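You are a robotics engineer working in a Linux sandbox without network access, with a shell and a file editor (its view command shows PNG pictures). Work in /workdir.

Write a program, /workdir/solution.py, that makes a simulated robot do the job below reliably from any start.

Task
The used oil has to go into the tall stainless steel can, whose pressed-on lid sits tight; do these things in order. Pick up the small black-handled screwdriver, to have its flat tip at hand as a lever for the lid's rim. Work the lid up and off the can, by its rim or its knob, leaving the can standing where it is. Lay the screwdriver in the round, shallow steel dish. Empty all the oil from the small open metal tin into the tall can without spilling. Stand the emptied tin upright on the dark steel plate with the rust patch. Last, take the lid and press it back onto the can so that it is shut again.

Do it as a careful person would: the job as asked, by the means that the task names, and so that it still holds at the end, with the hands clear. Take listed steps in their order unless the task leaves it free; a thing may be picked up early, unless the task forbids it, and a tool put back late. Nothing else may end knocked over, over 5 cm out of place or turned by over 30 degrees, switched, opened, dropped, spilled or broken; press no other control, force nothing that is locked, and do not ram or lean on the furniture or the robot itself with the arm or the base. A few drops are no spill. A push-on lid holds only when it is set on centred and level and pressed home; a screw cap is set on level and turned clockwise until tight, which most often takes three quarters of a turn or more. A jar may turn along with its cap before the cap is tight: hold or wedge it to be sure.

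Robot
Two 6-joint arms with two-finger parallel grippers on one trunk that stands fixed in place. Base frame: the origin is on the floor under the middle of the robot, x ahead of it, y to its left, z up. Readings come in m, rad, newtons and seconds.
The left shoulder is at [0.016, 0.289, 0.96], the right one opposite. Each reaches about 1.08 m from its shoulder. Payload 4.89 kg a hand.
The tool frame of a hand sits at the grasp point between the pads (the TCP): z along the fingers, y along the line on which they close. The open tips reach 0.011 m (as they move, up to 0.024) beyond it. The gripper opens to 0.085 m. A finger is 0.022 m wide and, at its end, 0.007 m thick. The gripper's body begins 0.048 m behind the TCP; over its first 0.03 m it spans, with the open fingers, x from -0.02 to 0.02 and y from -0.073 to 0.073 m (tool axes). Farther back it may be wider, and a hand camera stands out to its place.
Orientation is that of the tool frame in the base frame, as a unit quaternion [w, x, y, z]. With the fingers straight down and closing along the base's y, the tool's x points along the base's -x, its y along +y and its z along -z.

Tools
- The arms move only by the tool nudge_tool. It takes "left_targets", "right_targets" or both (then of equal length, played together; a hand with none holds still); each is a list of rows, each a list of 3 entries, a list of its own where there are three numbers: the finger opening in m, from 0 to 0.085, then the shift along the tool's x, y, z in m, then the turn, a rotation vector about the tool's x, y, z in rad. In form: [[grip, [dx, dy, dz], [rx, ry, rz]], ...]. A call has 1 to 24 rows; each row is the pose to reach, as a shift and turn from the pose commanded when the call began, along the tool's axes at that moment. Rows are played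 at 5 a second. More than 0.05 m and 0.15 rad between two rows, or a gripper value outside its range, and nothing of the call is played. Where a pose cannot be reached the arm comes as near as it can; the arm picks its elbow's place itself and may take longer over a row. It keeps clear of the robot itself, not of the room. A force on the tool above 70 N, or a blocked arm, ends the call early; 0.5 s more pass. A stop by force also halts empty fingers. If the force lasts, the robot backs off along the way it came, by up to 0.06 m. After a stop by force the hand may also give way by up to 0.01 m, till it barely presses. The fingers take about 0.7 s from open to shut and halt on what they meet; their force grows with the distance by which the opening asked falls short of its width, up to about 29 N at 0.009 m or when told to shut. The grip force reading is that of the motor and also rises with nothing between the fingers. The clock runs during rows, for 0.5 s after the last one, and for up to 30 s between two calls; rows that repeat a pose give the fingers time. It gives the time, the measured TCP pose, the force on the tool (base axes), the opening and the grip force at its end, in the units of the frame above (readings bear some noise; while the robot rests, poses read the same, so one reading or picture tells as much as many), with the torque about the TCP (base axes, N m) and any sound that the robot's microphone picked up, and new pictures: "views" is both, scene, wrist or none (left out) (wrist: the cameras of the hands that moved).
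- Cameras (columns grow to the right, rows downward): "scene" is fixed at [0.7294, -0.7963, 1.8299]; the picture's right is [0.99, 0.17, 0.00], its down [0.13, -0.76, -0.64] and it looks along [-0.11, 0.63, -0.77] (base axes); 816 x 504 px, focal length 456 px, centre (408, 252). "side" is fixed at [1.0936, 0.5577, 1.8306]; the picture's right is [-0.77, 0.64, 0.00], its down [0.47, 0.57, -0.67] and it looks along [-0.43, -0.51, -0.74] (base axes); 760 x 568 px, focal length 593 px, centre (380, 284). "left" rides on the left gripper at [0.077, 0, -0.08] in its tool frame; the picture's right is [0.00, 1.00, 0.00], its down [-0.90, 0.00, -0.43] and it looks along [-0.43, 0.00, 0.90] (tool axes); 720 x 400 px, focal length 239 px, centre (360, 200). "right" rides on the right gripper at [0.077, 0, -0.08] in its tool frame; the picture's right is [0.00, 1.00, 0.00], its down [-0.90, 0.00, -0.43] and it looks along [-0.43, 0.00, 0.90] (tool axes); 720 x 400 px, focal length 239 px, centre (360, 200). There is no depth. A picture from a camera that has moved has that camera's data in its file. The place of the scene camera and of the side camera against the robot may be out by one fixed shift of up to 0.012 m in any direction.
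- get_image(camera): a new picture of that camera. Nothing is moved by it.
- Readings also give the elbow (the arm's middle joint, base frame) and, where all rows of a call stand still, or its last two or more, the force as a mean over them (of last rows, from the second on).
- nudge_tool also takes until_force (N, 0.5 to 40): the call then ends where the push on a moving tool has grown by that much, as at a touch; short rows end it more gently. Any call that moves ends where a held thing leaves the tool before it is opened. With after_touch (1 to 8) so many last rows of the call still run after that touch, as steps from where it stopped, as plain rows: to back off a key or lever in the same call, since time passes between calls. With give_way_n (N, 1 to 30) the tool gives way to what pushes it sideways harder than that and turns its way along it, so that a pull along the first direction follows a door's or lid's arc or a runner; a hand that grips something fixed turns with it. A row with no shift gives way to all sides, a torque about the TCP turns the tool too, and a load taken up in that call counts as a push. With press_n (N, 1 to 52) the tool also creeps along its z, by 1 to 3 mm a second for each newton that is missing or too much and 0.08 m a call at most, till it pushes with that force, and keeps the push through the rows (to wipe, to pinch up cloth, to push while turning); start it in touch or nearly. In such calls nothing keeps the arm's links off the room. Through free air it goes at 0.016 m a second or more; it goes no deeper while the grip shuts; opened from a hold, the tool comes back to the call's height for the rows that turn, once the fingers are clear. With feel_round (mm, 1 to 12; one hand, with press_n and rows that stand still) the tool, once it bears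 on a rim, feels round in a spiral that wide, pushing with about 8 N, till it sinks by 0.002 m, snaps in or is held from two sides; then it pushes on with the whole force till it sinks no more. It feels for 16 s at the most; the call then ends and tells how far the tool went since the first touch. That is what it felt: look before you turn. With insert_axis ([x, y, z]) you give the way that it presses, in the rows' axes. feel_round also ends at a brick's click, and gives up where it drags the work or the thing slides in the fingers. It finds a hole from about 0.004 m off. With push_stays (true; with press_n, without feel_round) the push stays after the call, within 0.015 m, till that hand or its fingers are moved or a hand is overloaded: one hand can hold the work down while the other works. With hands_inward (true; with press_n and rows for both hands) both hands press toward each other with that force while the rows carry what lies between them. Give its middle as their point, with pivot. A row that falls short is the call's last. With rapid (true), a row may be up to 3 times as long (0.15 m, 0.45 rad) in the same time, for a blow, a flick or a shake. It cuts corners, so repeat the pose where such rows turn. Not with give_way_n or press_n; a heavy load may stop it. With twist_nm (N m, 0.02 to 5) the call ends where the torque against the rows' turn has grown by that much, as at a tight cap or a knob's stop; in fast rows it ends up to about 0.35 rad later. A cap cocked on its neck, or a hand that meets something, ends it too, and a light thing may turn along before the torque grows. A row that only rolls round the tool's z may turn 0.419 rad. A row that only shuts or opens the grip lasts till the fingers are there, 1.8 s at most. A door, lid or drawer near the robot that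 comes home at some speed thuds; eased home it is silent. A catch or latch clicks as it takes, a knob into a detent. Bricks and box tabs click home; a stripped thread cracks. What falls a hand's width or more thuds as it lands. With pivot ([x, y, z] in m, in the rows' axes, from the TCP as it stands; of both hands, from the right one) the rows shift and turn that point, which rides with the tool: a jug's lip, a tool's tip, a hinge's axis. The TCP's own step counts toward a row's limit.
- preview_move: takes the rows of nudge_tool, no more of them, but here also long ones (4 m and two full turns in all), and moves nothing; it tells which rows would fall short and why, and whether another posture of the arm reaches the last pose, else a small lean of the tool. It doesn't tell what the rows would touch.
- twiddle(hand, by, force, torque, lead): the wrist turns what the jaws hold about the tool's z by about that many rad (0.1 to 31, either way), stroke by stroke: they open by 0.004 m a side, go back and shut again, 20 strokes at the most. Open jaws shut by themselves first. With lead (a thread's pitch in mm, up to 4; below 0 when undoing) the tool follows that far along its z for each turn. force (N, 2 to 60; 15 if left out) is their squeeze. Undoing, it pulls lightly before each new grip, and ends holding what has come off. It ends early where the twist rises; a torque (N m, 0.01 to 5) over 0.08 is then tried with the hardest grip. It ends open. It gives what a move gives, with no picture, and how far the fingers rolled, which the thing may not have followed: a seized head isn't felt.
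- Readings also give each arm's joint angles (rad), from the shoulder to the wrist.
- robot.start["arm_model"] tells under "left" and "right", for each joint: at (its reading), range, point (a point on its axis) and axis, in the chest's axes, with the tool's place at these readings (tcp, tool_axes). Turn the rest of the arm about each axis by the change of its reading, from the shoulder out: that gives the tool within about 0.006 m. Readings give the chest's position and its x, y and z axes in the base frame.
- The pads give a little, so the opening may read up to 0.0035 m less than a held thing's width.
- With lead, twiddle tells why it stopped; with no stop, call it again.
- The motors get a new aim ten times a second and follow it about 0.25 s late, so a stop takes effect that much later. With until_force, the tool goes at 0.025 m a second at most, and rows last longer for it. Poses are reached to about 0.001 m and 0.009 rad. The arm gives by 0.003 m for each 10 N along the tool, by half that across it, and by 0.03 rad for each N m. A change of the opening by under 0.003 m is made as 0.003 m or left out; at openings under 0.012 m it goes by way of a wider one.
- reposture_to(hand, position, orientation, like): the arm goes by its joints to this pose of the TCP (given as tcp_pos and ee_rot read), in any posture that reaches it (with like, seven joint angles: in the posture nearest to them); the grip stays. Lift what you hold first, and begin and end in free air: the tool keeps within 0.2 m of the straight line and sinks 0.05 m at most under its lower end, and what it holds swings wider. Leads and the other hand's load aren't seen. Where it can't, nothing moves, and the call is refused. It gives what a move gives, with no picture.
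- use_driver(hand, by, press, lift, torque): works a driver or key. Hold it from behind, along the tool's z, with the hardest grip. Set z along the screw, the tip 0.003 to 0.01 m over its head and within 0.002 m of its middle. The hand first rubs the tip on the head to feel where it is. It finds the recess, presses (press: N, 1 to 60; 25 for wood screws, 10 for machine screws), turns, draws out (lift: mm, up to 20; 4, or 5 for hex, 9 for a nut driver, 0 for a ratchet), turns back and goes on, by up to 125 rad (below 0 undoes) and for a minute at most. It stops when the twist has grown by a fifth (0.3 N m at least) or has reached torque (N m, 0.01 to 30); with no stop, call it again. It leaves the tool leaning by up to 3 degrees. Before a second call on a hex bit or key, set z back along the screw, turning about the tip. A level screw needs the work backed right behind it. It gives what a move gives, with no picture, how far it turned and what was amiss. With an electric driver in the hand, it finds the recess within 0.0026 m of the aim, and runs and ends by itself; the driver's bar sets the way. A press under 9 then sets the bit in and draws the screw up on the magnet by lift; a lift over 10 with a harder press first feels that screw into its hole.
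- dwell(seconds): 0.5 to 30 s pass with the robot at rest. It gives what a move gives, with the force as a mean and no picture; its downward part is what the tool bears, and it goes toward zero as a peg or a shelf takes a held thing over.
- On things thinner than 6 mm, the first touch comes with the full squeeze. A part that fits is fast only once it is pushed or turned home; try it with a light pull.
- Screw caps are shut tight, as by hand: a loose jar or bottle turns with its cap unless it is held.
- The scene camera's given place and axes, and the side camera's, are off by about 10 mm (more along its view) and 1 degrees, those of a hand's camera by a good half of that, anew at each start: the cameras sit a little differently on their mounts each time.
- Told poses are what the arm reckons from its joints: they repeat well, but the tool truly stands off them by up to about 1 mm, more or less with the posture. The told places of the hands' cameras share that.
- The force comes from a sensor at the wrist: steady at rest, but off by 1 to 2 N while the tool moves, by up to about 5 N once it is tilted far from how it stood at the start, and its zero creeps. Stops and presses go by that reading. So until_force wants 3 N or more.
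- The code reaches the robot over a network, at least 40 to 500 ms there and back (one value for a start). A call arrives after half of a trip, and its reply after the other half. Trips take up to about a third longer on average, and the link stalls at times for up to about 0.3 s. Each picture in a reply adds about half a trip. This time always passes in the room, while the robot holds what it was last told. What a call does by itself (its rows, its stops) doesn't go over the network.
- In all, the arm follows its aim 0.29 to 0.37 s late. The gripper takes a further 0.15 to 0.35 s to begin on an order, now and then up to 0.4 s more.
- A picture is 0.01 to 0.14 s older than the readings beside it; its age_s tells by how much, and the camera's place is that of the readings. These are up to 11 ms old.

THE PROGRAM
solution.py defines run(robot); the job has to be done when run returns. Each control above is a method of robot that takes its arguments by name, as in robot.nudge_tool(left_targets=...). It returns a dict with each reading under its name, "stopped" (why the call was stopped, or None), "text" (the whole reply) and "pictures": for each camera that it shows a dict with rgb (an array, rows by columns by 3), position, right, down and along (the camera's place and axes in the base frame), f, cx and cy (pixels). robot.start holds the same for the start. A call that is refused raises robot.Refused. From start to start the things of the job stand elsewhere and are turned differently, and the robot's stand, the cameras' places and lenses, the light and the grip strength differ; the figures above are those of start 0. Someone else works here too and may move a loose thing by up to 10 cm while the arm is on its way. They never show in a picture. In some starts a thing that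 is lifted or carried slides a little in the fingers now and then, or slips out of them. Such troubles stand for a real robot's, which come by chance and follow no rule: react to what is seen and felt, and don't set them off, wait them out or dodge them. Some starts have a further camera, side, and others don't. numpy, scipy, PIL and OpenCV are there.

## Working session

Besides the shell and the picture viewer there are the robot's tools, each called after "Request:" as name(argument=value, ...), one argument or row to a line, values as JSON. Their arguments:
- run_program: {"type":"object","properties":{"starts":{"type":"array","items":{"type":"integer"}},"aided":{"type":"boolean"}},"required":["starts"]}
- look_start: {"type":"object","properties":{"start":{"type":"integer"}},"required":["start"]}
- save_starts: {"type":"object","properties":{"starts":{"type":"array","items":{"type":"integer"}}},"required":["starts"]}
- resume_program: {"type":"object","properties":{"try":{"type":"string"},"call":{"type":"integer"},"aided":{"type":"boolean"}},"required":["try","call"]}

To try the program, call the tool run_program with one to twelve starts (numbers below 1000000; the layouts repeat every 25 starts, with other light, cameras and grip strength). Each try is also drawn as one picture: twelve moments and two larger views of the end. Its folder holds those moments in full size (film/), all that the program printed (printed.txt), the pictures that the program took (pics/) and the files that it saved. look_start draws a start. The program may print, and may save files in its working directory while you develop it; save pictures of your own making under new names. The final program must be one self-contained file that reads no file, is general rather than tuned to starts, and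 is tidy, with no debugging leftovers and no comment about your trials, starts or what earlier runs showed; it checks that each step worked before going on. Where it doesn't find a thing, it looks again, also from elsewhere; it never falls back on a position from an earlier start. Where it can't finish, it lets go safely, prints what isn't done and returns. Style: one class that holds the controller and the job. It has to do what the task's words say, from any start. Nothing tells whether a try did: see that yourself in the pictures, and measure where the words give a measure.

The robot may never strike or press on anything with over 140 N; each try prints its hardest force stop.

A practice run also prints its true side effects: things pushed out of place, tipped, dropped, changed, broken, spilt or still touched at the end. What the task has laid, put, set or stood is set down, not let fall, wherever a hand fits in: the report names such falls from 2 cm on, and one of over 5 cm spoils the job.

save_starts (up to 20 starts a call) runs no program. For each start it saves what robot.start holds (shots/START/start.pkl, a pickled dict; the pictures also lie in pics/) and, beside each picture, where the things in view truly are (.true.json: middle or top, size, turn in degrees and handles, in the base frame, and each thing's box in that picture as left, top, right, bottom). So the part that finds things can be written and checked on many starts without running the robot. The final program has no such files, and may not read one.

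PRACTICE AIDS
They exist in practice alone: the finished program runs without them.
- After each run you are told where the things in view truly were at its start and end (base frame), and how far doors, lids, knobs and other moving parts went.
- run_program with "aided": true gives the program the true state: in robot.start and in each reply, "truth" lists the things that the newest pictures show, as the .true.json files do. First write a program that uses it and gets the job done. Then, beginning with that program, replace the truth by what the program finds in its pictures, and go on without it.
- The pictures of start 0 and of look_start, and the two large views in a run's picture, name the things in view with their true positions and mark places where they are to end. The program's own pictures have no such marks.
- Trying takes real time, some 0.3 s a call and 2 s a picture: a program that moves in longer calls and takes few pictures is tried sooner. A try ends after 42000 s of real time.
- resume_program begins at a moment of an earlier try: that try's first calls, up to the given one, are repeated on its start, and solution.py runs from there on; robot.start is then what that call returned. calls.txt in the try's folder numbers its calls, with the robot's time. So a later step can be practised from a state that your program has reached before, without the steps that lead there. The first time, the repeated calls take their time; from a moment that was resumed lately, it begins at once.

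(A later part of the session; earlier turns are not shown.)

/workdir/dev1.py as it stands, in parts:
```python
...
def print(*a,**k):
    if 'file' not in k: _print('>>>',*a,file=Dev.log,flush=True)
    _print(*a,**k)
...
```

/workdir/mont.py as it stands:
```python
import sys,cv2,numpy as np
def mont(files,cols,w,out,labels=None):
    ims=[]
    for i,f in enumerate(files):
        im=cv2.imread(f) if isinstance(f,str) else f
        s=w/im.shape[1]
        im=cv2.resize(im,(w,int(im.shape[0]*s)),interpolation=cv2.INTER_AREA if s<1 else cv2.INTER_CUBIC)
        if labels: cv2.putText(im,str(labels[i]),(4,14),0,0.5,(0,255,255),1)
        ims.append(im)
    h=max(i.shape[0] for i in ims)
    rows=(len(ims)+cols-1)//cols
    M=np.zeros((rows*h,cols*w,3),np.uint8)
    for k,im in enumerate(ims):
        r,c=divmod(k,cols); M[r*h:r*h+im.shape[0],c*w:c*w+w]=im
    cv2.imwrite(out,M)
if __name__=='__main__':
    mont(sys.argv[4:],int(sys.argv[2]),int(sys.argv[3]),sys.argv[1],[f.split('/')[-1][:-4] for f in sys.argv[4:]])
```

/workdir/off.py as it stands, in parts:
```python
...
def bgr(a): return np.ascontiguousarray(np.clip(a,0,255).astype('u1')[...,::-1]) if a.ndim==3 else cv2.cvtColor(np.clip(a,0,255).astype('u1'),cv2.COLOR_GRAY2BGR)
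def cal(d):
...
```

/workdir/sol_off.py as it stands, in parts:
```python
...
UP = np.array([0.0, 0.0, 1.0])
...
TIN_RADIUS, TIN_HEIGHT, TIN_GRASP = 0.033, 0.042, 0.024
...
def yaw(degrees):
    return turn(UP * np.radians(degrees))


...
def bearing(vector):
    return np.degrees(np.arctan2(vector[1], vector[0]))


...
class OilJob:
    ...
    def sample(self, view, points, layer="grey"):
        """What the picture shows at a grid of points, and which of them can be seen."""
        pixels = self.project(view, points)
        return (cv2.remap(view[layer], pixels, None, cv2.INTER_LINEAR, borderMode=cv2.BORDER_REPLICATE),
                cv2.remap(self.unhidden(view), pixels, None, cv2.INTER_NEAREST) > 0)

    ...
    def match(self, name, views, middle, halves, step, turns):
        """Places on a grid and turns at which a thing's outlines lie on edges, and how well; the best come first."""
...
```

```bash
cd /workdir && cat src/c_vision.py src/d_find.py
```

```text
    # ------------------------------------------------------------------ pictures

    def look(self, hand):
        """A picture from the camera of a hand at rest, with all that is needed to measure in it."""
        self.note(self.robot.dwell(seconds=0.5))
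        self.aimed[hand] = self.pose(hand)
        self.note(self.robot.get_image(camera=hand))
        return self.view(hand, self.reply["pictures"][hand], self.pose(hand), self.gap(hand))

    @staticmethod
    def view(hand, picture, tool, gap):
        rgb = np.asarray(picture["rgb"], np.float32)
        return {"hand": hand, "rgb": rgb, "grey": rgb.mean(axis=2), "tool": tool, "gap": gap, "f": picture["f"],
                "eye": np.array(picture["position"], float), "middle": np.array([picture["cx"], picture["cy"]]) - 0.5,
                "frame": np.array([picture[axis] for axis in ("right", "down", "along")], float).T}

    def camera(self, view, mount=None):
        """Place and axes of a view's camera, corrected for how it sits on the hand."""
        mount = self.mount[view["hand"]] if mount is None else mount
        return view["eye"] + view["frame"] @ mount[:3], view["frame"] @ turn(mount[3:])

    def project(self, view, points):
        eye, frame = self.camera(view)
        local = (points - eye) @ frame
        return (local[..., :2] * view["f"] / np.maximum(local[..., 2:], 1e-3) + view["middle"]).astype(np.float32)

    def back_project(self, view, pixels, height, mount=None):
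        """Where the rays through these pixels meet a level plane."""
        eye, frame = self.camera(view, mount)
        rays = (pixels - view["middle"]) / view["f"] @ frame[:, :2].T + frame[:, 2]
        return eye + rays * (height - eye[2]) / np.minimum(rays[..., 2:], -1e-3)

    def unhidden(self, view):
        """1 where the hand's own fingers leave the picture free."""
        place, axes = view["tool"]
        half = view["gap"] / 2
        reach = 0.025 - 0.014 * (view["gap"] / WIDE_OPEN) ** 2
        pad = [(0.012, half, half + 0.009, reach), (0.012, half, half + 0.016, -0.027)]
        link = [(0.019, half - 0.012, half + 0.02, -0.022), (0.02, 0.0, half + 0.04, -0.06)]
        palm = [(0.035, 0.0, 0.045, -0.05), (0.035, 0.0, 0.045, -0.08)]
        free = np.ones(view["grey"].shape, np.uint8)
        for side, part in itertools.product((-1, 1), (pad, link, palm)):
            corners = np.array([[x, side * y, z] for wide, *ys, z in part for x in (-wide, wide) for y in ys])
            cv2.fillConvexPoly(free, cv2.convexHull(self.project(view, corners @ axes.T + place)).astype(np.int32), 0)
        free[[0, -1]] = free[:, [0, -1]] = 0
        return cv2.erode(free, np.ones((7, 7), np.uint8)).astype(np.float32)

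    def sample(self, view, points, layer="grey"):
        """What the picture shows at a grid of points, and which of them can be seen."""
        pixels = self.project(view, points)
        return (cv2.remap(view[layer], pixels, None, cv2.INTER_LINEAR, borderMode=cv2.BORDER_REPLICATE),
                cv2.remap(self.unhidden(view), pixels, None, cv2.INTER_NEAREST) > 0)

    def calibrate(self, views):
        """Find how a camera sits on its hand: the bench's grain has to agree between all its views."""
        hand, step, half = views[0]["hand"], 0.0015, 14
        points = grid(views[0]["tool"][0] * [0, 0.6, 0] + [0.8, 0, BENCH], (0.27, 0.5), step)
        for search, slack in ((22, 0.003), (6, 0.0008), (3, 0.0004)):
            flats, usable = [], []
            for view in views:
                flat, seen = self.sample(view, points)
                flat = np.log(flat + 10)
                flats.append(cv2.GaussianBlur(flat, (0, 0), 1.0) - cv2.GaussianBlur(flat, (0, 0), 5))
                sight = self.camera(view)[0] - points
                seen &= sight[..., 2] > 0.5 * np.linalg.norm(sight, axis=2)
                usable.append(cv2.erode(seen.astype(np.uint8), np.ones((2 * half + 1,) * 2, np.uint8)) > 0)
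            pairs, edge = [], half + search
            for a, b in itertools.combinations(range(len(views)), 2):
                matches = []
                for i, j in np.argwhere((usable[a] & usable[b])[edge:-edge:20, edge:-edge:20]) * 20 + edge:
                    scores = cv2.matchTemplate(flats[b][i - edge:i + edge + 1, j - edge:j + edge + 1],
                                               flats[a][i - half:i + half + 1, j - half:j + half + 1],
                                               cv2.TM_CCOEFF_NORMED)
                    peak = summit(scores)
                    if peak and scores.max() > 0.7:
                        matches.append((points[i, j], points[i, j] + at(peak[0] - search, 0) * step, peak[1]))
                if matches:
                    here, there, sharpness = map(np.array, zip(*matches))
                    pairs.append((views[a], self.project(views[a], here), views[b], self.project(views[b], there),
                                  sharpness))
            if sum(len(pair[1]) for pair in pairs) < 40:
                raise RuntimeError(f"the {hand} camera does not see the bench")

            def misfit(mount):
                gaps = [np.einsum("nij,nj->ni", sharpness, (self.back_project(a, in_a, BENCH, mount)
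                                                            - self.back_project(b, in_b, BENCH, mount))[:, :2])
                        for a, in_a, b, in_b, sharpness in pairs]
                return np.r_[np.concatenate(gaps).ravel() / slack, mount / 0.02]

            fit = least_squares(misfit, self.mount[hand], loss="cauchy", x_scale=0.01)
            self.mount[hand] = fit.x
        self.wood[hand] = np.log(10 + np.median(np.concatenate(
            [cv2.remap(a["rgb"], in_a[None], None, cv2.INTER_LINEAR)[0] for a, in_a, *_ in pairs]), axis=0))

    # ------------------------------------------------------------------ finding things

    def trust(self, view, points, seen):
        """How much a view tells of these points: nothing behind the fingers or the can, most from close above."""
        sight = self.camera(view)[0] - points
        distance = np.linalg.norm(sight, axis=2)
        if "can" in self.places and points[0, 0, 2] < LID_SEAT:
            to_can = (self.places["can"] - points)[..., :2]
            along = sight[..., :2] * ((CAN_TOP + 0.01 - points[..., 2:]) / np.maximum(sight[..., 2:], 0.01))
            share = ((to_can * along).sum(axis=2) / (along ** 2).sum(axis=2).clip(1e-9)).clip(0, 1)
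            seen = seen & (np.linalg.norm(to_can - along * share[..., None], axis=2) > LID_RADIUS + 0.003)
        return seen * (sight[..., 2] / distance - 0.3).clip(0) / distance ** 2

    def edges(self, views, points, step):
        """Edges that lie in the plane of these points, as doubled directions, and where any view saw it."""
        total, weights = 0, 0
        for view in views:
            flat, seen = self.sample(view, points, "rgb")
            flat = cv2.GaussianBlur(np.log(flat + 20), (0, 0), max(0.7, 0.0007 / step))
            along_x, along_y = np.gradient(flat, step, axis=(0, 1))
            slopes = along_y - 1j * along_x
            weight = self.trust(view, points, seen)
            strength = (np.abs(slopes) ** 2).mean(axis=2)
            total = total + weight * (slopes ** 2).mean(axis=2) / (strength + (30 + 0.03 / step) ** 2)
            weights = weights + weight
        return total / np.maximum(weights, 1e-6), (weights > 0).astype(float)

    def colours(self, views, points):
        """The logarithm of the colours in a plane against the bench's wood, as most views have them."""
        layers = []
        for view in views:
            flat, seen = self.sample(view, points, "rgb")
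            layers.append(np.where(self.trust(view, points, seen)[..., None] > 0.5,
                                   np.log(flat + 10) - self.wood[view["hand"]], np.inf))
        layers = np.sort(layers, axis=0)
        count = np.isfinite(layers).sum(axis=0, keepdims=True)
        middle = sum(np.take_along_axis(layers, index, 0)[0] for index in ((count - 1).clip(0) // 2, count // 2)) / 2
        return np.where(count[0] > 0, middle, 0).astype(np.float32), count[0, ..., 0] > 0

    @staticmethod
    def wooden(colours):
        red, green, blue = np.moveaxis(colours, 2, 0)
        return (np.abs(blue - red) < 0.16) & (np.abs(red - green) < 0.1) & (np.abs(green) < 0.55)

    def clue(self, name, views, points, step):
        """A function of the turn that tells, from 0 to 1, where on the bench a thing's colours suit it."""
        inside = (points[..., 0] > self.corner[0] + 0.012) & (points[..., 1] < self.corner[1] - 0.012)
        if name not in MARKS or step < 0.001:
            return lambda spin: inside
        mixture, blur, enough, *spots, summary = MARKS[name]
        colours, seen = self.colours(views, points)
        layer = np.where(seen, (colours @ mixture).clip(None, 1.0), float(name == "screwdriver"))
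        layer = cv2.GaussianBlur(layer, (0, 0), blur / step)

        def contrast(spin):
            on, off = ([np.roll(layer, (-round(spot.real), -round(spot.imag)), (0, 1))
                        for spot in np.multiply(group, spin / step)] for group in spots)
            return ((np.min(on, axis=0) - summary(off, axis=0)) / enough).clip(0, 1) * inside * seen
        return contrast

    def match(self, name, views, middle, halves, step, turns):
        """Places on a grid and turns at which a thing's outlines lie on edges, and how well; the best come first."""
        outlines = SHAPES[name][0]
        rim = int(max(np.abs(outline[0]).max() for *_, outline in outlines) / step) + 2
        points = grid(middle, np.add(halves, rim * step), step)
        fields = {height: self.edges(views, points + UP * height, step) for height in {line[0] for line in outlines}}
        likely = self.clue(name, views, points + UP * outlines[0][0], step)
        found = []
        for degrees in turns:
            spin = np.exp(1j * np.radians(degrees))
            scores = likely(spin)
            for height, weight, (outline, directions) in outlines:
                field, seen = fields[height]
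                cells = tuple(np.round(part / step).astype(int) + rim for part in ((outline * spin).real,
                                                                                   (outline * spin).imag))
                kernel = np.zeros((2 * rim + 1,) * 2, complex)
                np.add.at(kernel, cells, (directions * spin) ** 2 / len(outline))
                along = cv2.filter2D(field.real, -1, kernel.real) + cv2.filter2D(field.imag, -1, kernel.imag)
                scores = scores * (along / cv2.filter2D(seen, -1, np.abs(kernel)).clip(0.7)).clip(0.01) ** weight
            scores = scores[rim:-rim, rim:-rim]
            peak = summit(scores)
            cell = peak[0] if peak else np.unravel_index(scores.argmax(), scores.shape)
            found.append((at(points[rim, rim, :2] + np.multiply(cell, step), middle[2]), float(degrees), scores.max()))
        return sorted((each for i, each in enumerate(found) if each[2] >= max(
            found[i - 1][2], found[(i + 1) % len(found)][2])), key=lambda each: -each[2])

    def driver_likeness(self, views, place, degrees):
        """How much a place shows a dark handle with sharp sides and a thin shaft before it, from 0 to 1."""
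        strip = grid([0.017, 0, HANDLE_WIDTH / 2], (0.037, 0.012), 0.0005)
        x, y = strip[:, 0, 0], strip[0, :, 1]
        colours, seen = self.colours(views, strip @ yaw(degrees).T + place)
        handle, neck = colours[x < 0.02, :, 1], colours[np.abs(x - 0.028) < 0.002, :, 1]
        sides = [(handle[:, np.abs(side * y - 0.01) < 0.0012].mean(axis=1)
                  - handle[:, np.abs(side * y - 0.0025) < 0.0027].mean(axis=1)).clip(0, 0.35).mean() / 0.35
                 for side in (-1, 1)]
        end = neck[:, np.abs(np.abs(y) - 0.005) < 0.0014].mean(axis=0).min() - handle[-6:, np.abs(y) < 0.005].mean()
        across = colours[x > 0.028].mean(axis=0)
        bends = np.abs(across[6:] + across[:-6] - 2 * across[3:-3]).max(axis=1)
        on, off = bends[np.abs(y[3:-3]) < 0.0032].mean(), bends[np.abs(y[3:-3]) > 0.0048].mean()
        return np.prod(sides) * np.interp(end, (0, 0.3), (0.6, 1)) * on / (on + off + 0.04) * seen.mean() ** 4

    def locate(self, name, views, middle, halves):
        """A thing's foot and turn near a middle that lies at its foot's height, and how sure that is."""
        period, found = SHAPES[name][1], []
        for place, degrees, score in self.match(name, views, middle, halves, 0.002, range(0, max(period, 1), 6))[:6]:
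            place, degrees, fit = self.match(name, views, place, 0.004, 0.0005,
                                             degrees + np.arange(-5, 5.1) if period else [0])[0]
            if name != "screwdriver":
                return place, degrees, score
            found.append((place, degrees, fit * self.driver_likeness(views, place, degrees)))
        return max(found, key=lambda each: each[2])

    def survey(self):
        """Look over the bench with the free hands, and find all that is not known."""
        hands = [hand for hand in HANDS if self.held[hand] not in ("tin", "lid")]
        further = 0.03 * np.sin(len(self.views))
        views = []
        for x, y, z, lean, roll in SURVEY:
            goals = {"left": ([x + further, y, z], roll), "right": ([x + further, y - 0.6, z], -roll)}
            self.play({hand: self.route(hand, np.array(goals[hand][0]), aim(0, lean, goals[hand][1]))
                       for hand in hands})
            views += [self.look(hand) for hand in hands]
        self.views += views
        for hand in hands:
            if hand not in self.wood:
                self.calibrate([view for view in self.views if view["hand"] == hand])
        if self.bare is None:
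            self.map_bench(views)
        for name in SHAPES:
            if name not in self.places:
                feet = (LID_SEAT, BENCH)[:1 if self.lid_fast else 2] if name == "lid" else (BENCH,)
                self.record(name, *max((self.locate(name, views, np.array([0.74, 0.0, foot]), (0.24, 0.68))
                                        for foot in feet), key=lambda found: found[2])[:2])

    def map_bench(self, views):
        """Find the bench's front left corner, and how much bare wood there is around each of its points."""
        points = grid([0.76, 0.0, BENCH + 0.004], (0.3, 0.7), 0.004)
        colours, seen = self.colours(views, points)
        colours = cv2.GaussianBlur(colours, (0, 0), 1)
        bare = seen & self.wooden(colours) & (self.edges(views, points, 0.004)[0].real < 0.1)
        greyness = np.median(colours[:, 75:-75, 2] - colours[:, 75:-75, 0], axis=1)
        front = np.argmax(np.cumsum(greyness - np.median(greyness[:12]) / 2)) + 1
        end = np.argmax(np.cumsum(bare[front:].mean(axis=0) - 0.25))
        bare[:front] = bare[:, end:] = False
        self.corner = points[front, end]
        self.bare = points, cv2.distanceTransform(np.pad(bare, 1).astype(np.uint8), cv2.DIST_L2, 5)[1:-1, 1:-1] * 0.004

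    def record(self, name, place, degrees):
        self.places[name], self.turns[name] = place, degrees
        if name == "lid" and place[2] == LID_SEAT and (self.lid_fast or "can" not in self.places):
            self.places["can"] = at(place, BENCH)

    def grounded(self, name, place):
        """A place at the height of what a loose thing lies on there."""
        if name not in GRIP_WIDTH or place[2] == LID_SEAT:
            return place
        if "dish" in self.places and apart(place, self.places["dish"]) < 0.065:
            return at(place, BENCH + DISH_FLOOR)
        on_plate = "plate" in self.places and np.all(np.abs(
            (place - self.places["plate"]) @ yaw(self.turns["plate"]))[:2] < (PLATE_LENGTH / 2, PLATE_WIDTH / 2))
        return at(place, BENCH + PLATE_HEIGHT * on_plate)

    def look_at(self, name, hand, ways, distance, aside=(0, 0)):
        """A picture of a thing's last known place; ways gives the hand's axes for a place."""
        known = self.places[name]
        top = known + at(aside, SHAPES[name][0][0][0])
        poses = [(top - axes @ (CAMERA + SIGHT * far), axes)
                 for far in (distance, distance + 0.06) for axes in ways(known)]
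        self.go(hand, *self.best(poses, lambda pose: self.merit(hand, [pose], self.opening[hand]),
                                 "look at the " + name))
        return self.look(hand)

    def find(self, name, hand, ways):
        """Look at a thing from close by till it is where it was last seen, and from elsewhere if need be."""
        if name not in self.places:
            self.survey()
        near = 0.25 if self.held[hand] == "tin" else 0.2
        for _ in range(3):
            known = self.places[name]
            for distance, aside in ((near, (0, 0)), (0.33, (0, 0)), (0.3, (-0.05, 0.08)), (0.3, (0.05, -0.08))):
                view = self.look_at(name, hand, ways, distance, aside)
                place, degrees, score = self.locate(name, [view], known, 0.13 if distance == near else 0.18)
                if self.grounded(name, place)[2] != place[2]:
                    place, degrees, score = self.locate(name, [view], self.grounded(name, place), 0.02)
                if score > SHAPES[name][2]:
                    break
            else:
                break
            self.record(name, place, degrees)
            if apart(known, place) < 0.02:
                return place
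        del self.places[name]
        raise RuntimeError(f"the {name} is not to be seen")

    def check(self, name, view):
        """Stop where a picture does not show a thing in its place, unless a better look found it there after all."""
        known = self.places[name]
        fit = self.match(name, [view], known, 0.006, 0.0005, [self.turns.get(name, 0)])[0][2]
        if fit < UNMOVED[name] and apart(known, self.doubted) > 0.005:
            self.doubted = known
            raise RuntimeError(f"the {name} seems to have been moved")

    def confirm(self, name, base, hand, ways, within):
        """See that a thing which was let go has stayed near the middle of its base."""
        view, goal = self.look_at(name, hand, ways, 0.2), at(self.places[base], self.places[name][2])
        self.check(base, view)
        if (self.locate(name, [view], goal, 0.7 * within)[2] < 0.6 * SHAPES[name][2]
                and apart(self.find(name, hand, ways), goal) > within):
            raise RuntimeError(f"the {name} has not stayed where it was put")

    def free_spots(self, name):
        """Places on bare wood with room for a thing, the roomiest and nearest first."""
        points, room = self.bare
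        for other, place in self.places.items():
            if other not in self.held.values():
                room = np.minimum(room, np.linalg.norm(points[..., :2] - place[:2], axis=2) - SIZES[other][0]
                                  - (0.04 if other in ("can", "tin") else 0))
        room, points = room[::5, ::5].ravel() - SIZES[name][0], points[::5, ::5].reshape(-1, 3)
        beside = self.places["can"][1] - 0.15
        cost = 0.2 * points[:, 0] + 0.1 * np.abs(points[:, 1] - beside) - np.minimum(room, 0.035)
        return [at(points[i], BENCH) for i in np.argsort(cost) if room[i] > 0.005][:40]

    def oil_left(self):
        """The share of the held tin's mouth that shows oil."""
        view = self.look("left")
        place, axes = view["tool"]
        upright = axes @ self.grasp_axes["left"].T
        disc = grid(UP * (TIN_HEIGHT - TIN_GRASP), TIN_RADIUS, 0.001)
        colours = np.log(self.sample(view, disc @ upright.T + place, "rgb")[0] + 10) - self.wood["left"]
        inside = np.linalg.norm(disc[..., :2], axis=2) < 0.85 * TIN_RADIUS
        return (colours[..., 1] - colours[..., 2] > 0.4)[inside].mean()
```

```bash
cd /workdir && cat dev1.py off.py fake.py sm.sh last.sh; ls runs | tail -30; cat v1.py
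```

```text
import pickle
np.set_printoptions(precision=4,suppress=True,linewidth=200)
class Dev(OilJob):
    dump=[]; tr={}; log=open('log.txt','w')
    def say(s,*a): print(s.reply['time_s'],*a,file=s.log,flush=True)
    def note(s,r):
        t=r.get('truth')
        if isinstance(t,dict): t=t.get('things',t)
        for x in t or []:
            n=x['name']
            k='lid' if 'can lid' in n else 'can' if 'rag can' in n else 'screwdriver' if 'screwdriver' in n else 'dish' if 'dish' in n else 'tin' if 'oil tin' in n else 'plate' if 'rusty' in n else None
            if k: s.tr[k]=x
        h=[l for l in r['text'].split('\n') if l.startswith('heard')]
        if h: s.say('   ',h)
        if r['stopped'] and 'changed by as much' not in r['stopped']: s.say('    STOP',r['stopped'][:150])
        OilJob.note(s,r)
    def look(s,h):
        v=OilJob.look(s,h); pic=dict(s.reply['pictures'][h]); pic['rgb']=cv2.imencode('.png',pic['rgb'])[1]
        s.dump.append(dict(hand=h,pic=pic,pose=s.pose(h),gap=s.gap(h),truth=dict(s.tr),tag=None)); return v
    def locate(s,name,views,middle,halves):
        p,a,sc=OilJob.locate(s,name,views,middle,halves); e=''
        if len(views)==1: s.dump[-1]['tag']=(name,middle,dict(s.places),dict(s.held))
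        if name in s.tr:
            c=np.array(s.tr[name]['centre']); y=s.tr[name]['yaw']
            if name=='screwdriver': c=c-heading(y)*0.0165
            e='err %s %s'%(((p-c)[:2]*1000).round(1),round((a-y+180)%360-180) if name=='screwdriver' else '')
        s.say('see',len(s.dump)-1,name,p.round(4),a,'score %.2f'%sc,e); return p,a,sc
    def oil_left(s):
        o=OilJob.oil_left(s); s.say('oil',round(o,3)); return o
    def take(s,hand,name,*a):
        f=OilJob.take(s,hand,name,*a); s.say('took',name,s.pose(hand)[0],s.gap(hand),'F0',f); return f
    def lift_force(s,h):
        f=OilJob.lift_force(s,h); s.say('    Fz',h,f); return f
    def let_go(s,hand,foot):
        s.say('let go',s.held[hand],foot,'dz',round(1000*(s.pose(hand)[0]-s.hold_at(s.held[hand],foot,s.pose(hand)[1]))[2],1),np.round(s.reply[hand+'_ft_force'],1)); OilJob.let_go(s,hand,foot)
    def check(s,name,view):
        f=lambda d:s.match(name,[view],s.places[name]+d,0.006,0.0005,[s.turns.get(name,0)])[0][2]
        s.say('check',len(s.dump)-1,name,'%.2f'%f(0),'off',*['%.2f'%max(f(heading(a)*r) for a in range(0,360,60)) for r in (0.02,0.06)])
        return OilJob.check(s,name,view)
    def best(s,choices,merit,what):
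        c=OilJob.best(choices,merit,what); m=merit(c)
        if m<0.6: s.say('tight',what,round(m,2))
        return c
    lev=None
    def lever_once(s,az,rim,*a):
        s.say('lever',az,round(rim,4),*a)
        if s.lev is None or s.lev[2]!=rim: s.f0={h:np.array(s.reply[h+'_ft_force']) for h in HANDS}
        s.lev=(az,True,rim)
        try: return OilJob.lever_once(s,az,rim,*a)
        finally: s.lev=(az,False,rim)
    def play(s,paths,**k):
        try: st=OilJob.play(s,paths,**k)
        except RuntimeError as e:
            s.say('  ERR',e,{h:(p[-1][0].round(3),s.pose(h)[0].round(3),s.joints(h).round(2)) for h,p in paths.items()}); s.say(s.reply['text'][:600]); raise
        if s.lev and s.lev[1]:
            u=heading(s.lev[0]); v=heading(s.lev[0]+90); o=[]; c=at(s.places['can'],0)
            for h in ('right','left'):
                f=np.array(s.reply[h+'_ft_force'])-s.f0[h]; p=s.blade() if h=='right' else s.pose(h)[0]; e=s.pose(h)[0]-s.aimed[h][0]
                o+=['%s u%6.1f v%5.1f z%7.1f e%5.1f %4.1f F %5.1f %5.1f %5.1f |'%(h[0],(p-c)@u*1e3,(p-c)@v*1e3,p[2]*1e3,e@u*1e3,e[2]*1e3,f@u,f@v,f[2])]
            s.say(*o,'gap %.1f'%(s.gap('right')*1e3))
        return st
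_print=print
def print(*a,**k):
    if 'file' not in k: _print('>>>',*a,file=Dev.log,flush=True)
    _print(*a,**k)
def run(robot):
    s=Dev(robot)
    try: s.work()
    finally: pickle.dump(s.dump,open('views.pkl','wb')); pickle.dump((s.mount,s.wood),open('mount.pkl','wb'))
"offline helpers"
import pickle,glob,numpy as np,cv2,time,types,sys
from lay import truth,get
from mont import mont
np.set_printoptions(precision=4,suppress=True,linewidth=200)
src=''.join(open(f).read() for f in sorted(glob.glob('/workdir/src/*.py')))
open('/workdir/sol_off.py','w').write(src)
from sol_off import *
KEY={'can':'can','lid':'can lid','screwdriver':'screwdriver','dish':'dish','tin':'oil tin','plate':'rusty'}
def job(n):
    r=types.SimpleNamespace(start=pickle.load(open(f'/workdir/shots/{n%25}/start.pkl','rb'))); return OilJob(r)
def load(d):
    n=int(d.split('start')[-1]); s=job(n); V=[]
    for v in pickle.load(open(d+'/views.pkl','rb')):
        pic=dict(v['pic']); pic['rgb']=cv2.imdecode(pic['rgb'],1); w=s.view(v['hand'],pic,v['pose'],v['gap']); w['truth']=v.get('truth'); w['tag']=v.get('tag'); V.append(w)
    th=truth(n%25); T={k:get(th,v) for k,v in KEY.items()}
    return n,s,V,T
DIRS=sorted(glob.glob('/workdir/runs/02[34]_start*'),key=lambda d:int(d.split('start')[-1]))
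def bgr(a): return np.ascontiguousarray(np.clip(a,0,255).astype('u1')[...,::-1]) if a.ndim==3 else cv2.cvtColor(np.clip(a,0,255).astype('u1'),cv2.COLOR_GRAY2BGR)
def cal(d):
    n,s,V,T=load(d)
    try: s.mount,s.wood=pickle.load(open(d+'/mount.pkl','rb'))
    except FileNotFoundError:
        for h in HANDS: s.calibrate([v for v in V[:10] if v['hand']==h])
        pickle.dump((s.mount,s.wood),open(d+'/mount.pkl','wb'))
    s.map_bench(V[:10])
    return n,s,V,T
"kinematic stand-in for the robot, to catch plain errors offline"
import pickle,numpy as np,sys,importlib.util
from scipy.spatial.transform import Rotation as Rot
from lay import truth
class Refused(Exception): pass
class Fake:
    Refused=Refused
    def __init__(s,n,mod):
        s.start=pickle.load(open(f'/workdir/shots/{n}/start.pkl','rb')); s.start['truth']=list(truth(n).values()); s.r=dict(s.start); s.job=mod.OilJob(s); s.q={h:s.job.home[h] for h in('left','right')}; s.p={h:s.job.pose(h) for h in s.q}; s.rows=0; s.calls=0
    def out(s): s.calls+=1; return dict(s.r,stopped=None,text='heard: pop snap')
    def dwell(s,seconds): return s.out()
    def get_image(s,camera): return s.out()
    def nudge_tool(s,left_targets=None,right_targets=None,**k):
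        for h,T in(('left',left_targets),('right',right_targets)):
            if not T: continue
            assert len(T)<=24
            p0,R0=s.p[h]; pl,Rl=p0,R0
            for g,d,w in T:
                p=p0+R0@d; R=R0@Rot.from_rotvec(w).as_matrix()
                assert np.linalg.norm(p-pl)<=0.0501,(np.linalg.norm(p-pl)); assert Rot.from_matrix(R@Rl.T).magnitude()<=0.1501,Rot.from_matrix(R@Rl.T).magnitude()
                q=s.job.inverse(h,p,R,s.q[h])
                if q is None: print('!!unreachable',h,p.round(3),s.q[h].round(2))
                else: s.q[h]=q
                pl,Rl=p,R
            s.p[h]=(p,R); x=Rot.from_matrix(R).as_quat(); s.r[h+'_tcp_pos']=p; s.r[h+'_ee_rot']=[x[3],*x[:3]]; s.r[h+'_joint angles']=np.insert(s.q[h],2,0); s.r[h+'_finger_gap']=g
        s.rows+=len(left_targets or right_targets); s.r['time_s']=round(s.rows*0.2+s.calls*0.8,1)
        return s.out()
if __name__=='__main__':
    spec=importlib.util.spec_from_file_location('sol','/workdir/solution.py'); mod=importlib.util.module_from_spec(spec); spec.loader.exec_module(mod)
    for n in sys.argv[1:]:
        print('=====',n)
        try: mod.run(Fake(int(n),mod))
        except RuntimeError as e: print('!!',e)
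for d in $@; do echo "== ${d##*runs/}: $(grep -E "lever |heard" $d/log.txt | grep -v '>>>' | awk '{$1="";printf "%s|",$0}' | sed "s/\['heard: //g; s/'\]//g; s/lever //g; s/ 1\.0[0-9]* / /g") $(grep ' check ' $d/log.txt | awk '{printf "%s %s/%s ",$4,$5,$7}') $(tail -1 $d/calls.txt | cut -d' ' -f2)s"; grep -E '>>>|tight|DROP|STOP' $d/log.txt | grep -v 'job is done' | cut -c1-130; done
#!/bin/bash
date; for D in $(ls -d runs/* | tail -${1:-1}); do echo "== $D"; cat $D/log.txt 2>/dev/null| cut -c1-170; done
031_start6
031_start7
031_start8
031_start9
032_start7
033_start7
034_start7
035_start14
035_start15
035_start16
035_start17
035_start18
035_start19
035_start2
035_start20
035_start21
035_start23
035_start3
035_start7
036_start23
037_start23
038_start23
039_start11
039_start19
039_start20
039_start21
039_start22
039_start23
039_start3
039_start5
from off import *
ims=[];lab=[]
for a in sys.argv[2:]:
    r,n,i=a.split(':'); _,s,V,T=cal(f'runs/{r}_start{n}'); ims.append(bgr(V[int(i)]['rgb'])); lab.append(a)
mont(ims,2,int(sys.argv[1]),'v/a.png',lab)
```

```bash
cd /workdir && python3 v1.py 600 039:21:20 039:21:21 039:23:18 039:23:19 && cat runs/039_start21/log.txt | cut -c1-150 | grep -v ' r u' | tail -50; cat lay.py
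```

```text
136.7 lever 120 1.0418 1
142.0     ['heard: pop']
166.2 see 14 lid [0.8167 0.1139 1.042 ] 0.0 score 0.37 err [ 1.7 -0.1] 
169.8 check 15 lid 0.22 off 0.10 0.05
175.2     Fz left -0.1
177.2 took lid [0.8087 0.1168 1.0941] 0.0228 F0 -0.1
180.1     Fz left -2.0
195.6 let go lid [ 0.84 -0.2   0.88] dz -1.2 [-1.2 -0.7  0.9]
210.4 see 16 dish [ 0.8189 -0.4521  0.88  ] 0.0 score 0.53 err [ 1.9 -0.1] 
219.5 let go screwdriver [ 0.8269 -0.4525  0.8935] dz 1.5 [-0.5  0.1  2.3]
229.5 check 17 dish 0.68 off 0.16 0.05
229.5 see 17 screwdriver [ 0.8344 -0.4516  0.8935] 177.0 score 0.45 err [3.9 0.3] 0
243.5 see 18 tin [0.7168 0.2415 0.88  ] 0.0 score 0.46 err [1.8 0.5] 
247.4 check 19 tin 0.64 off 0.24 0.09
252.7     Fz left 0.2
255.4 took tin [0.7163 0.2411 0.9035] 0.0648 F0 0.2
262.4 see 20 can [0.816  0.1149 0.88  ] 0.0 score 0.87 err [ 1.  -0.1] 
268.6 check 21 can 0.60 off 0.34 0.14
302.3 oil 0.0
316.2 see 23 plate [0.8435 0.3682 0.88  ] 109.0 score 0.50 err [0.5 0.2] 
>>> Trouble with standing the tin on the plate: the tin did not come to rest where it should.
340.1 see 24 plate [0.8437 0.3681 0.88  ] 109.0 score 0.49 err [0.7 0.1] 
>>> Trouble with standing the tin on the plate: the tin did not come to rest where it should.
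364.1 see 25 plate [0.8435 0.3681 0.88  ] 109.0 score 0.51 err [0.5 0.1] 
>>> Trouble with standing the tin on the plate: the tin did not come to rest where it should.
388.2 see 26 plate [0.8436 0.3682 0.88  ] 109.0 score 0.50 err [0.6 0.2] 
>>> Trouble with standing the tin on the plate: the tin did not come to rest where it should.
412.3 see 27 plate [0.8436 0.368  0.88  ] 109.0 score 0.50 err [ 0.6 -0. ] 
>>> Trouble with standing the tin on the plate: the tin did not come to rest where it should.
426.8     STOP stopped in row 8 (left hand): the held thing left the tool; the commanded pose is now the measured one
429.1   ERR the tin slipped out of the left hand {'left': (array([ 0.72 , -0.02 ,  0.954]), array([0.844, 0.368, 1.091]), array([-0.26,  0.42,  1.6 , 
429.1 time_s: 429.1
left_tcp_pos: [0.8441, 0.3678, 1.0907]
left_ee_rot: [0.089, 0.886, -0.185, 0.417]
left_ft_force: [-1.1, 0.2, -0.9]
left_wrist_torque: [-0.12, -0.17, 0.01]
left_finger_gap: 0.0232
left_grip_force: 2.4
left_joint angles: [-0.258, 0.422, 0.0, 1.602, 2.779, 1.07, 2.676]
left_elbow: [0.2301, 0.4579, 1.348]
right_tcp_pos: [0.4784, -0.4211, 1.2185]
right_ee_rot: [0.177, -0.003, 0.984, 0.001]
right_ft_force: [-0.3, -0.7, 0.5]
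right_wrist_torque: [0.12, 0.04, 0.01]
right_finger_gap: 0.0604
right_grip_force: 0.1
right_joint angles: [-0.417, -0.424, 0.0, 1.827, 1.73, 1.428, -0.4]
right_elbo
>>> The left hand is not clear: the tin slipped out of the left hand.
>>> Not done: standing the tin on the plate, shutting the can.
import json,glob,numpy as np
def truth(s):
    th={}
    for f in glob.glob(f'/workdir/shots/{s}/pics/*.true.json'):
        for t in json.load(open(f))['things']: th[t['name']]=t
    return th
def get(th,n):
    for k,v in th.items():
        if n in k and not (n=='can' and 'lid' in k): return v
if __name__=='__main__':
  for s in range(25):
    th=truth(s); 
    if s+25<40:
        th2=truth(s+25)
    o=[]
    for n in('can','screwdriver','dish','oil tin','rusty'):
        t=get(th,n)
        o.append('%s %s'%(n[:3],'(%.3f %.3f %4d)'%(t['centre'][0],t['centre'][1],t['yaw']) if t else '   ---             '))
    sd=get(th,'screwdriver'); c=np.array(get(th,'can')['centre'][:2])
    if sd:
        p=np.array(sd['centre'][:2]); u=np.array([np.cos(np.radians(sd['yaw'])),np.sin(np.radians(sd['yaw']))]); g=p-0.008*u
        o.append('tcp %.3f camH %.3f camT %.3f'%(np.linalg.norm(g-c),np.linalg.norm(g-0.077*u-c),np.linalg.norm(g+0.077*u-c)))
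    print('%2d'%s,*o)
```

View /workdir/v/a.png

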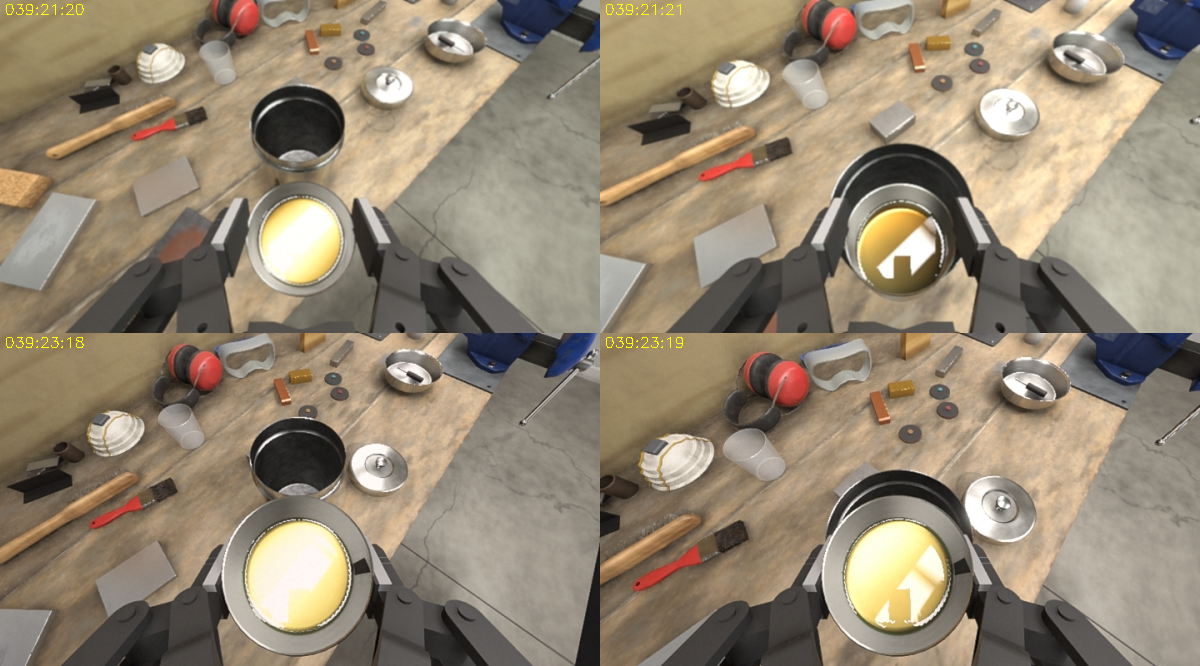

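```bash
cd /workdir && cat > sag.py <<'E'
from off import *
import os
sags=np.arange(-0.006,0.044,0.002)
print(' '*12,*['%3d'%round(x*1e3) for x in sags])
for d in sorted(glob.glob('runs/03[59]_start*')):
    if not os.path.exists(d+'/views.pkl'): continue
    try: n,s,V,T=cal(d)
    except Exception as e: print(d,e); continue
    s.corner=np.array([0,2.0,0])
    for i,v in enumerate(V):
        if v['hand']=='left' and abs(v['gap']-0.065)<0.003 and abs(v['tool'][1][2,1])<0.1:
            foot=v['tool'][0]-UP*TIN_GRASP
            r=[s.match('tin',[v],foot-UP*g,0.008,0.001,[0])[0] for g in sags]
            k=int(np.argmax([x[2] for x in r]))
            print('%-9s %2d'%(d[5:].replace('start',''),i),*['%3d'%(x[2]*100) for x in r],((r[k][0]-foot)*1e3).round(1))
E
time python3 sag.py
```

```text
              -6  -4  -2   0   2   4   6   8  10  12  14  16  18  20  22  24  26  28  30  32  34  36  38  40  42
035_14    19  21  20  21  21  23  24  25  26  33  34  36  37  38  41  41  43  45  47  49  52  54  56  57  57  61 [  0.2   0.1 -42. ]
035_14    21  36  37  40  41  42  42  43  44  44  45  45  44  41  37  39  41  42  44  47  49  51  53  55  57  59 [ -0.4   1.4 -42. ]
035_15    19  19  22  22  23  24  22  23  22  25  28  30  32  35  35  37  37  39  40  42  43  44  47  48  49  53 [ -1.9  -0.9 -42. ]
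035_15    21  35  37  37  39  40  41  42  41  42  41  41  40  39  38  38  41  43  45  47  49  51  52  54  56  57 [ -1.6   0.7 -42. ]
035_16    22  25  27  30  31  31  31  31  30  30  28  27  30  33  33  36  40  40  43  47  47  48  52  56  56  59 [ -1.6   0.2 -42. ]
035_16    24  35  35  37  39  41  42  43  44  43  42  41  39  37  29  27  29  31  32  33  36  39  41  43  43  44 [ 3.  -0.3 -8. ]
035_17    19  23  22  24  25  25  26  24  24  29  33  34  34  37  38  41  41  43  45  45  48  49  50  52  55  56 [ -1.   -1.7 -42. ]
035_17    21  35  37  38  40  40  41  42  42  41  41  39  38  37  38  39  40  42  43  43  46  48  50  50  52  55 [  0.    0.5 -42. ]
035_18    23  18  19  21  23  24  25  24  25  26  30  31  32  34  35  38  41  43  44  47  49  52  54  55  60  62 [ -1.   -0.6 -42. ]
035_18    25  40  42  43  43  46  46  47  46  45  44  38  32  35  36  38  40  42  44  47  49  51  54  59  62  68 [  1.6  -1.7 -42. ]
035_2     19  23  20  19  22  22  23  24  23  26  28  31  34  34  36  37  38  40  42  43  45  45  47  52  56  56 [  3.1   0.2 -40. ]
035_2     21  35  35  37  38  39  39  40  41  40  40  41  41  42  42  38  39  42  44  46  49  52  55  59  66  73 [ -1.1   3.2 -42. ]
035_23    19  17  17  17  17  19  19  21  24  25  28  30  31  33  34  36  38  39  42  43  46  46  49  50  52  54 [ -1.2  -0.5 -42. ]
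035_23    21  32  35  36  38  39  39  40  39  40  39  39  38  37  39  40  42  44  46  46  48  50  52  55  57  59 [  0.1   1.3 -42. ]
035_7     19  24  26  27  27  27  28  28  27  28  28  28  29  31  32  32  34  34  37  38  39  41  43  45  46  47 [ -1.3  -0.5 -42. ]
035_7     21  33  35  37  38  40  41  41  42  42  43  44  43  43  43  43  42  42  42  42  40  40  42  43  47  47 [ -1.3   2.4 -42. ]
039_11    18  21  24  24  26  26  26  27  27  27  28  29  30  31  32  33  35  36  38  40  42  44  48  51  55  60 [ -0.2   1.  -42. ]
039_11    19  55  60  61  47  47  51  56  50  51  53  46  48  49  45  42  40  41  42  45  46  48  51  55  60  66 [  0.6   1.7 -42. ]
039_11    21  36  37  39  40  40  41  42  42  41  42  42  41  42  38  39  42  45  47  50  52  55  57  61  67  72 [ -1.2   2.4 -42. ]
039_19    18  20  21  22  22  22  24  24  25  27  28  29  31  33  34  35  36  39  40  42  44  45  47  47  49  52 [  1.8  -1.1 -42. ]
039_19    19  49  49  48  48  55  46  46  47  47  48  48  51  53  48  45  41  40  41  43  45  46  48  49  51  52 [ 8. -8. -2.]
039_19    21  35  36  37  38  39  41  42  43  44  45  46  45  49  49  45  42  38  36  37  39  41  41  44  45  46 [  6.7  -0.2 -20. ]
039_20    20  30  31  32  32  34  35  35  33  33  32  33  34  35  36  37  38  39  41  43  45  47  48  50  54  61 [  1.7  -1.2 -42. ]
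039_20    21  60  63  46  47  51  57  49  52  52  44  44  46  45  45  42  40  39  40  41  43  44  46  48  48  52 [ 8. -8.  4.]
039_20    23  34  36  36  38  40  40  42  42  43  44  45  45  45  45  44  43  45  46  48  45  44  46  49  54  59 [  0.3   1.4 -42. ]
039_20    27  30  34  35  35  36  37  37  38  37  37  35  34  34  32  31  31  30  29  30  31  32  29  25  21  19 [-3.1 -0.1 -8. ]
039_21    20  14  14  14  16  18  13  15  15  18  17  19  20  20  23  22  22  24  26  26  27  28  29  31  34  34 [ -8.   5. -40.]
039_21    21  58  60  61  60  54  48  48  48  46  46  48  44  45  45  47  49  49  51  51  50  51  49  51  49  47 [ 8. -7.  2.]
039_21    23   4   7   9  17  18  22  28  30  30  33  33  36  36  37  39  40  41  43  45  45  44  45  44  42  42 [ -2.1   1.  -30. ]
039_21    24   4   6  13  16  20  24  29  31  30  32  34  35  37  37  39  41  42  41  43  44  44  42  43  43  40 [  0.1   0.2 -34. ]
039_21    25   4   7  10  17  19  24  29  31  31  31  34  35  36  36  39  39  41  41  43  44  44  42  44  43  41 [ -1.    0.7 -32. ]
039_21    26   4   7  10  17  18  22  27  28  30  30  32  33  34  38  40  40  40  43  44  44  45  45  47  45  43 [  2.9   0.1 -38. ]
039_21    27   5  12  18  19  19  21  22  24  26  25  28  29  30  32  35  36  36  39  41  42  41  41  42  43  41 [  3.4  -2.4 -40. ]
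039_23    18  20  22  21  21  23  25  24  25  28  29  31  32  33  34  36  38  39  42  44  45  48  49  49  53  56 [ -0.3  -0.8 -42. ]
039_23    19  52  44  45  48  50  47  48  45  45  46  48  46  42  40  39  40  43  44  46  47  51  52  53  55  58 [  0.   -0.8 -42. ]
039_23    21  34  35  37  37  39  38  39  39  38  38  38  37  37  38  40  42  44  46  47  49  51  53  56  59  61 [  0.7   1.4 -42. ]
039_3     18  28  28  31  30  31  32  31  30  30  29  30  30  32  33  34  35  38  38  41  41  45  47  49  51  53 [ -0.5   1.2 -42. ]
039_3     19  60  61  44  45  46  47  50  48  51  44  44  45  43  43  38  38  41  43  44  45  45  48  52  56  58 [ 8. -8.  4.]
039_3     21  37  37  39  39  40  41  42  41  41  41  39  39  39  38  40  42  44  46  47  50  53  55  57  58  61 [ -0.5   1.8 -42. ]
real	0m13.480s
user	0m12.983s
sys	0m0.623s
```

```bash
cd /workdir && cat > sag2.py <<'E'
from off import *
import os
ims=[];lab=[]
for d in sorted(glob.glob('runs/03[59]_start*')):
    if not os.path.exists(d+'/views.pkl'): continue
    try: n,s,V,T=cal(d)
    except Exception as e: print(d,e); continue
    o=[]
    for i,v in enumerate(V):
        if v['hand']=='left' and abs(v['gap']-0.065)<0.003 and abs(v['tool'][1][2,1])<0.1:
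            o.append('%d:%.1f'%(i,v['gap']*1e3))
            if d[5:8]=='039' and len(o)<4:
                # radial profile
                ang=np.radians(np.arange(360)); r=np.arange(0.012,0.042,0.0002)
                P=np.stack([r[None]*np.cos(ang)[:,None],r[None]*np.sin(ang)[:,None],0*r[None]*ang[:,None]],2)@yaw(bearing(v['tool'][1][:,2])+180).T+v['tool'][0]+UP*(TIN_HEIGHT-TIN_GRASP)
                f,seen=s.sample(v,P,'rgb'); ims.append(bgr(f*(0.5+0.5*seen[...,None]))); lab.append('%d:%d'%(n,i))
    print(d,*o,[l.split()[-3] for l in open(d+'/log.txt') if 'took tin' in l])
mont(ims,9,150,'v/a.png',lab)
E
python3 sag2.py
```

```text
runs/035_start14 19:65.7 21:65.7 ['0.0657']
runs/035_start15 19:65.6 21:65.3 ['0.0656']
runs/035_start16 22:64.8 24:64.8 ['0.0648']
runs/035_start17 19:64.7 21:64.4 ['0.0647']
runs/035_start18 23:64.4 25:64.4 ['0.0644']
runs/035_start19 []
runs/035_start2 19:65.1 21:65.1 ['0.0651']
runs/035_start20 []
runs/035_start21 []
runs/035_start23 19:64.4 21:64.4 ['0.0644']
runs/035_start3 []
runs/035_start7 19:64.3 21:64.3 ['0.0643']
runs/039_start11 18:65.5 19:65.5 21:65.5 ['0.0655']
runs/039_start19 18:65.2 19:65.2 21:64.4 ['0.0652']
runs/039_start20 20:64.9 21:64.5 23:64.5 27:64.9 ['0.0649', '0.0649']
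runs/039_start21 20:64.4 21:64.4 23:64.4 24:64.4 25:64.4 26:64.4 27:64.4 ['0.0648']
runs/039_start22 []
runs/039_start23 18:64.4 19:64.4 21:64.4 ['0.0644']
runs/039_start3 18:65.6 19:65.6 21:65.6 ['0.0656']
runs/039_start5 []
```

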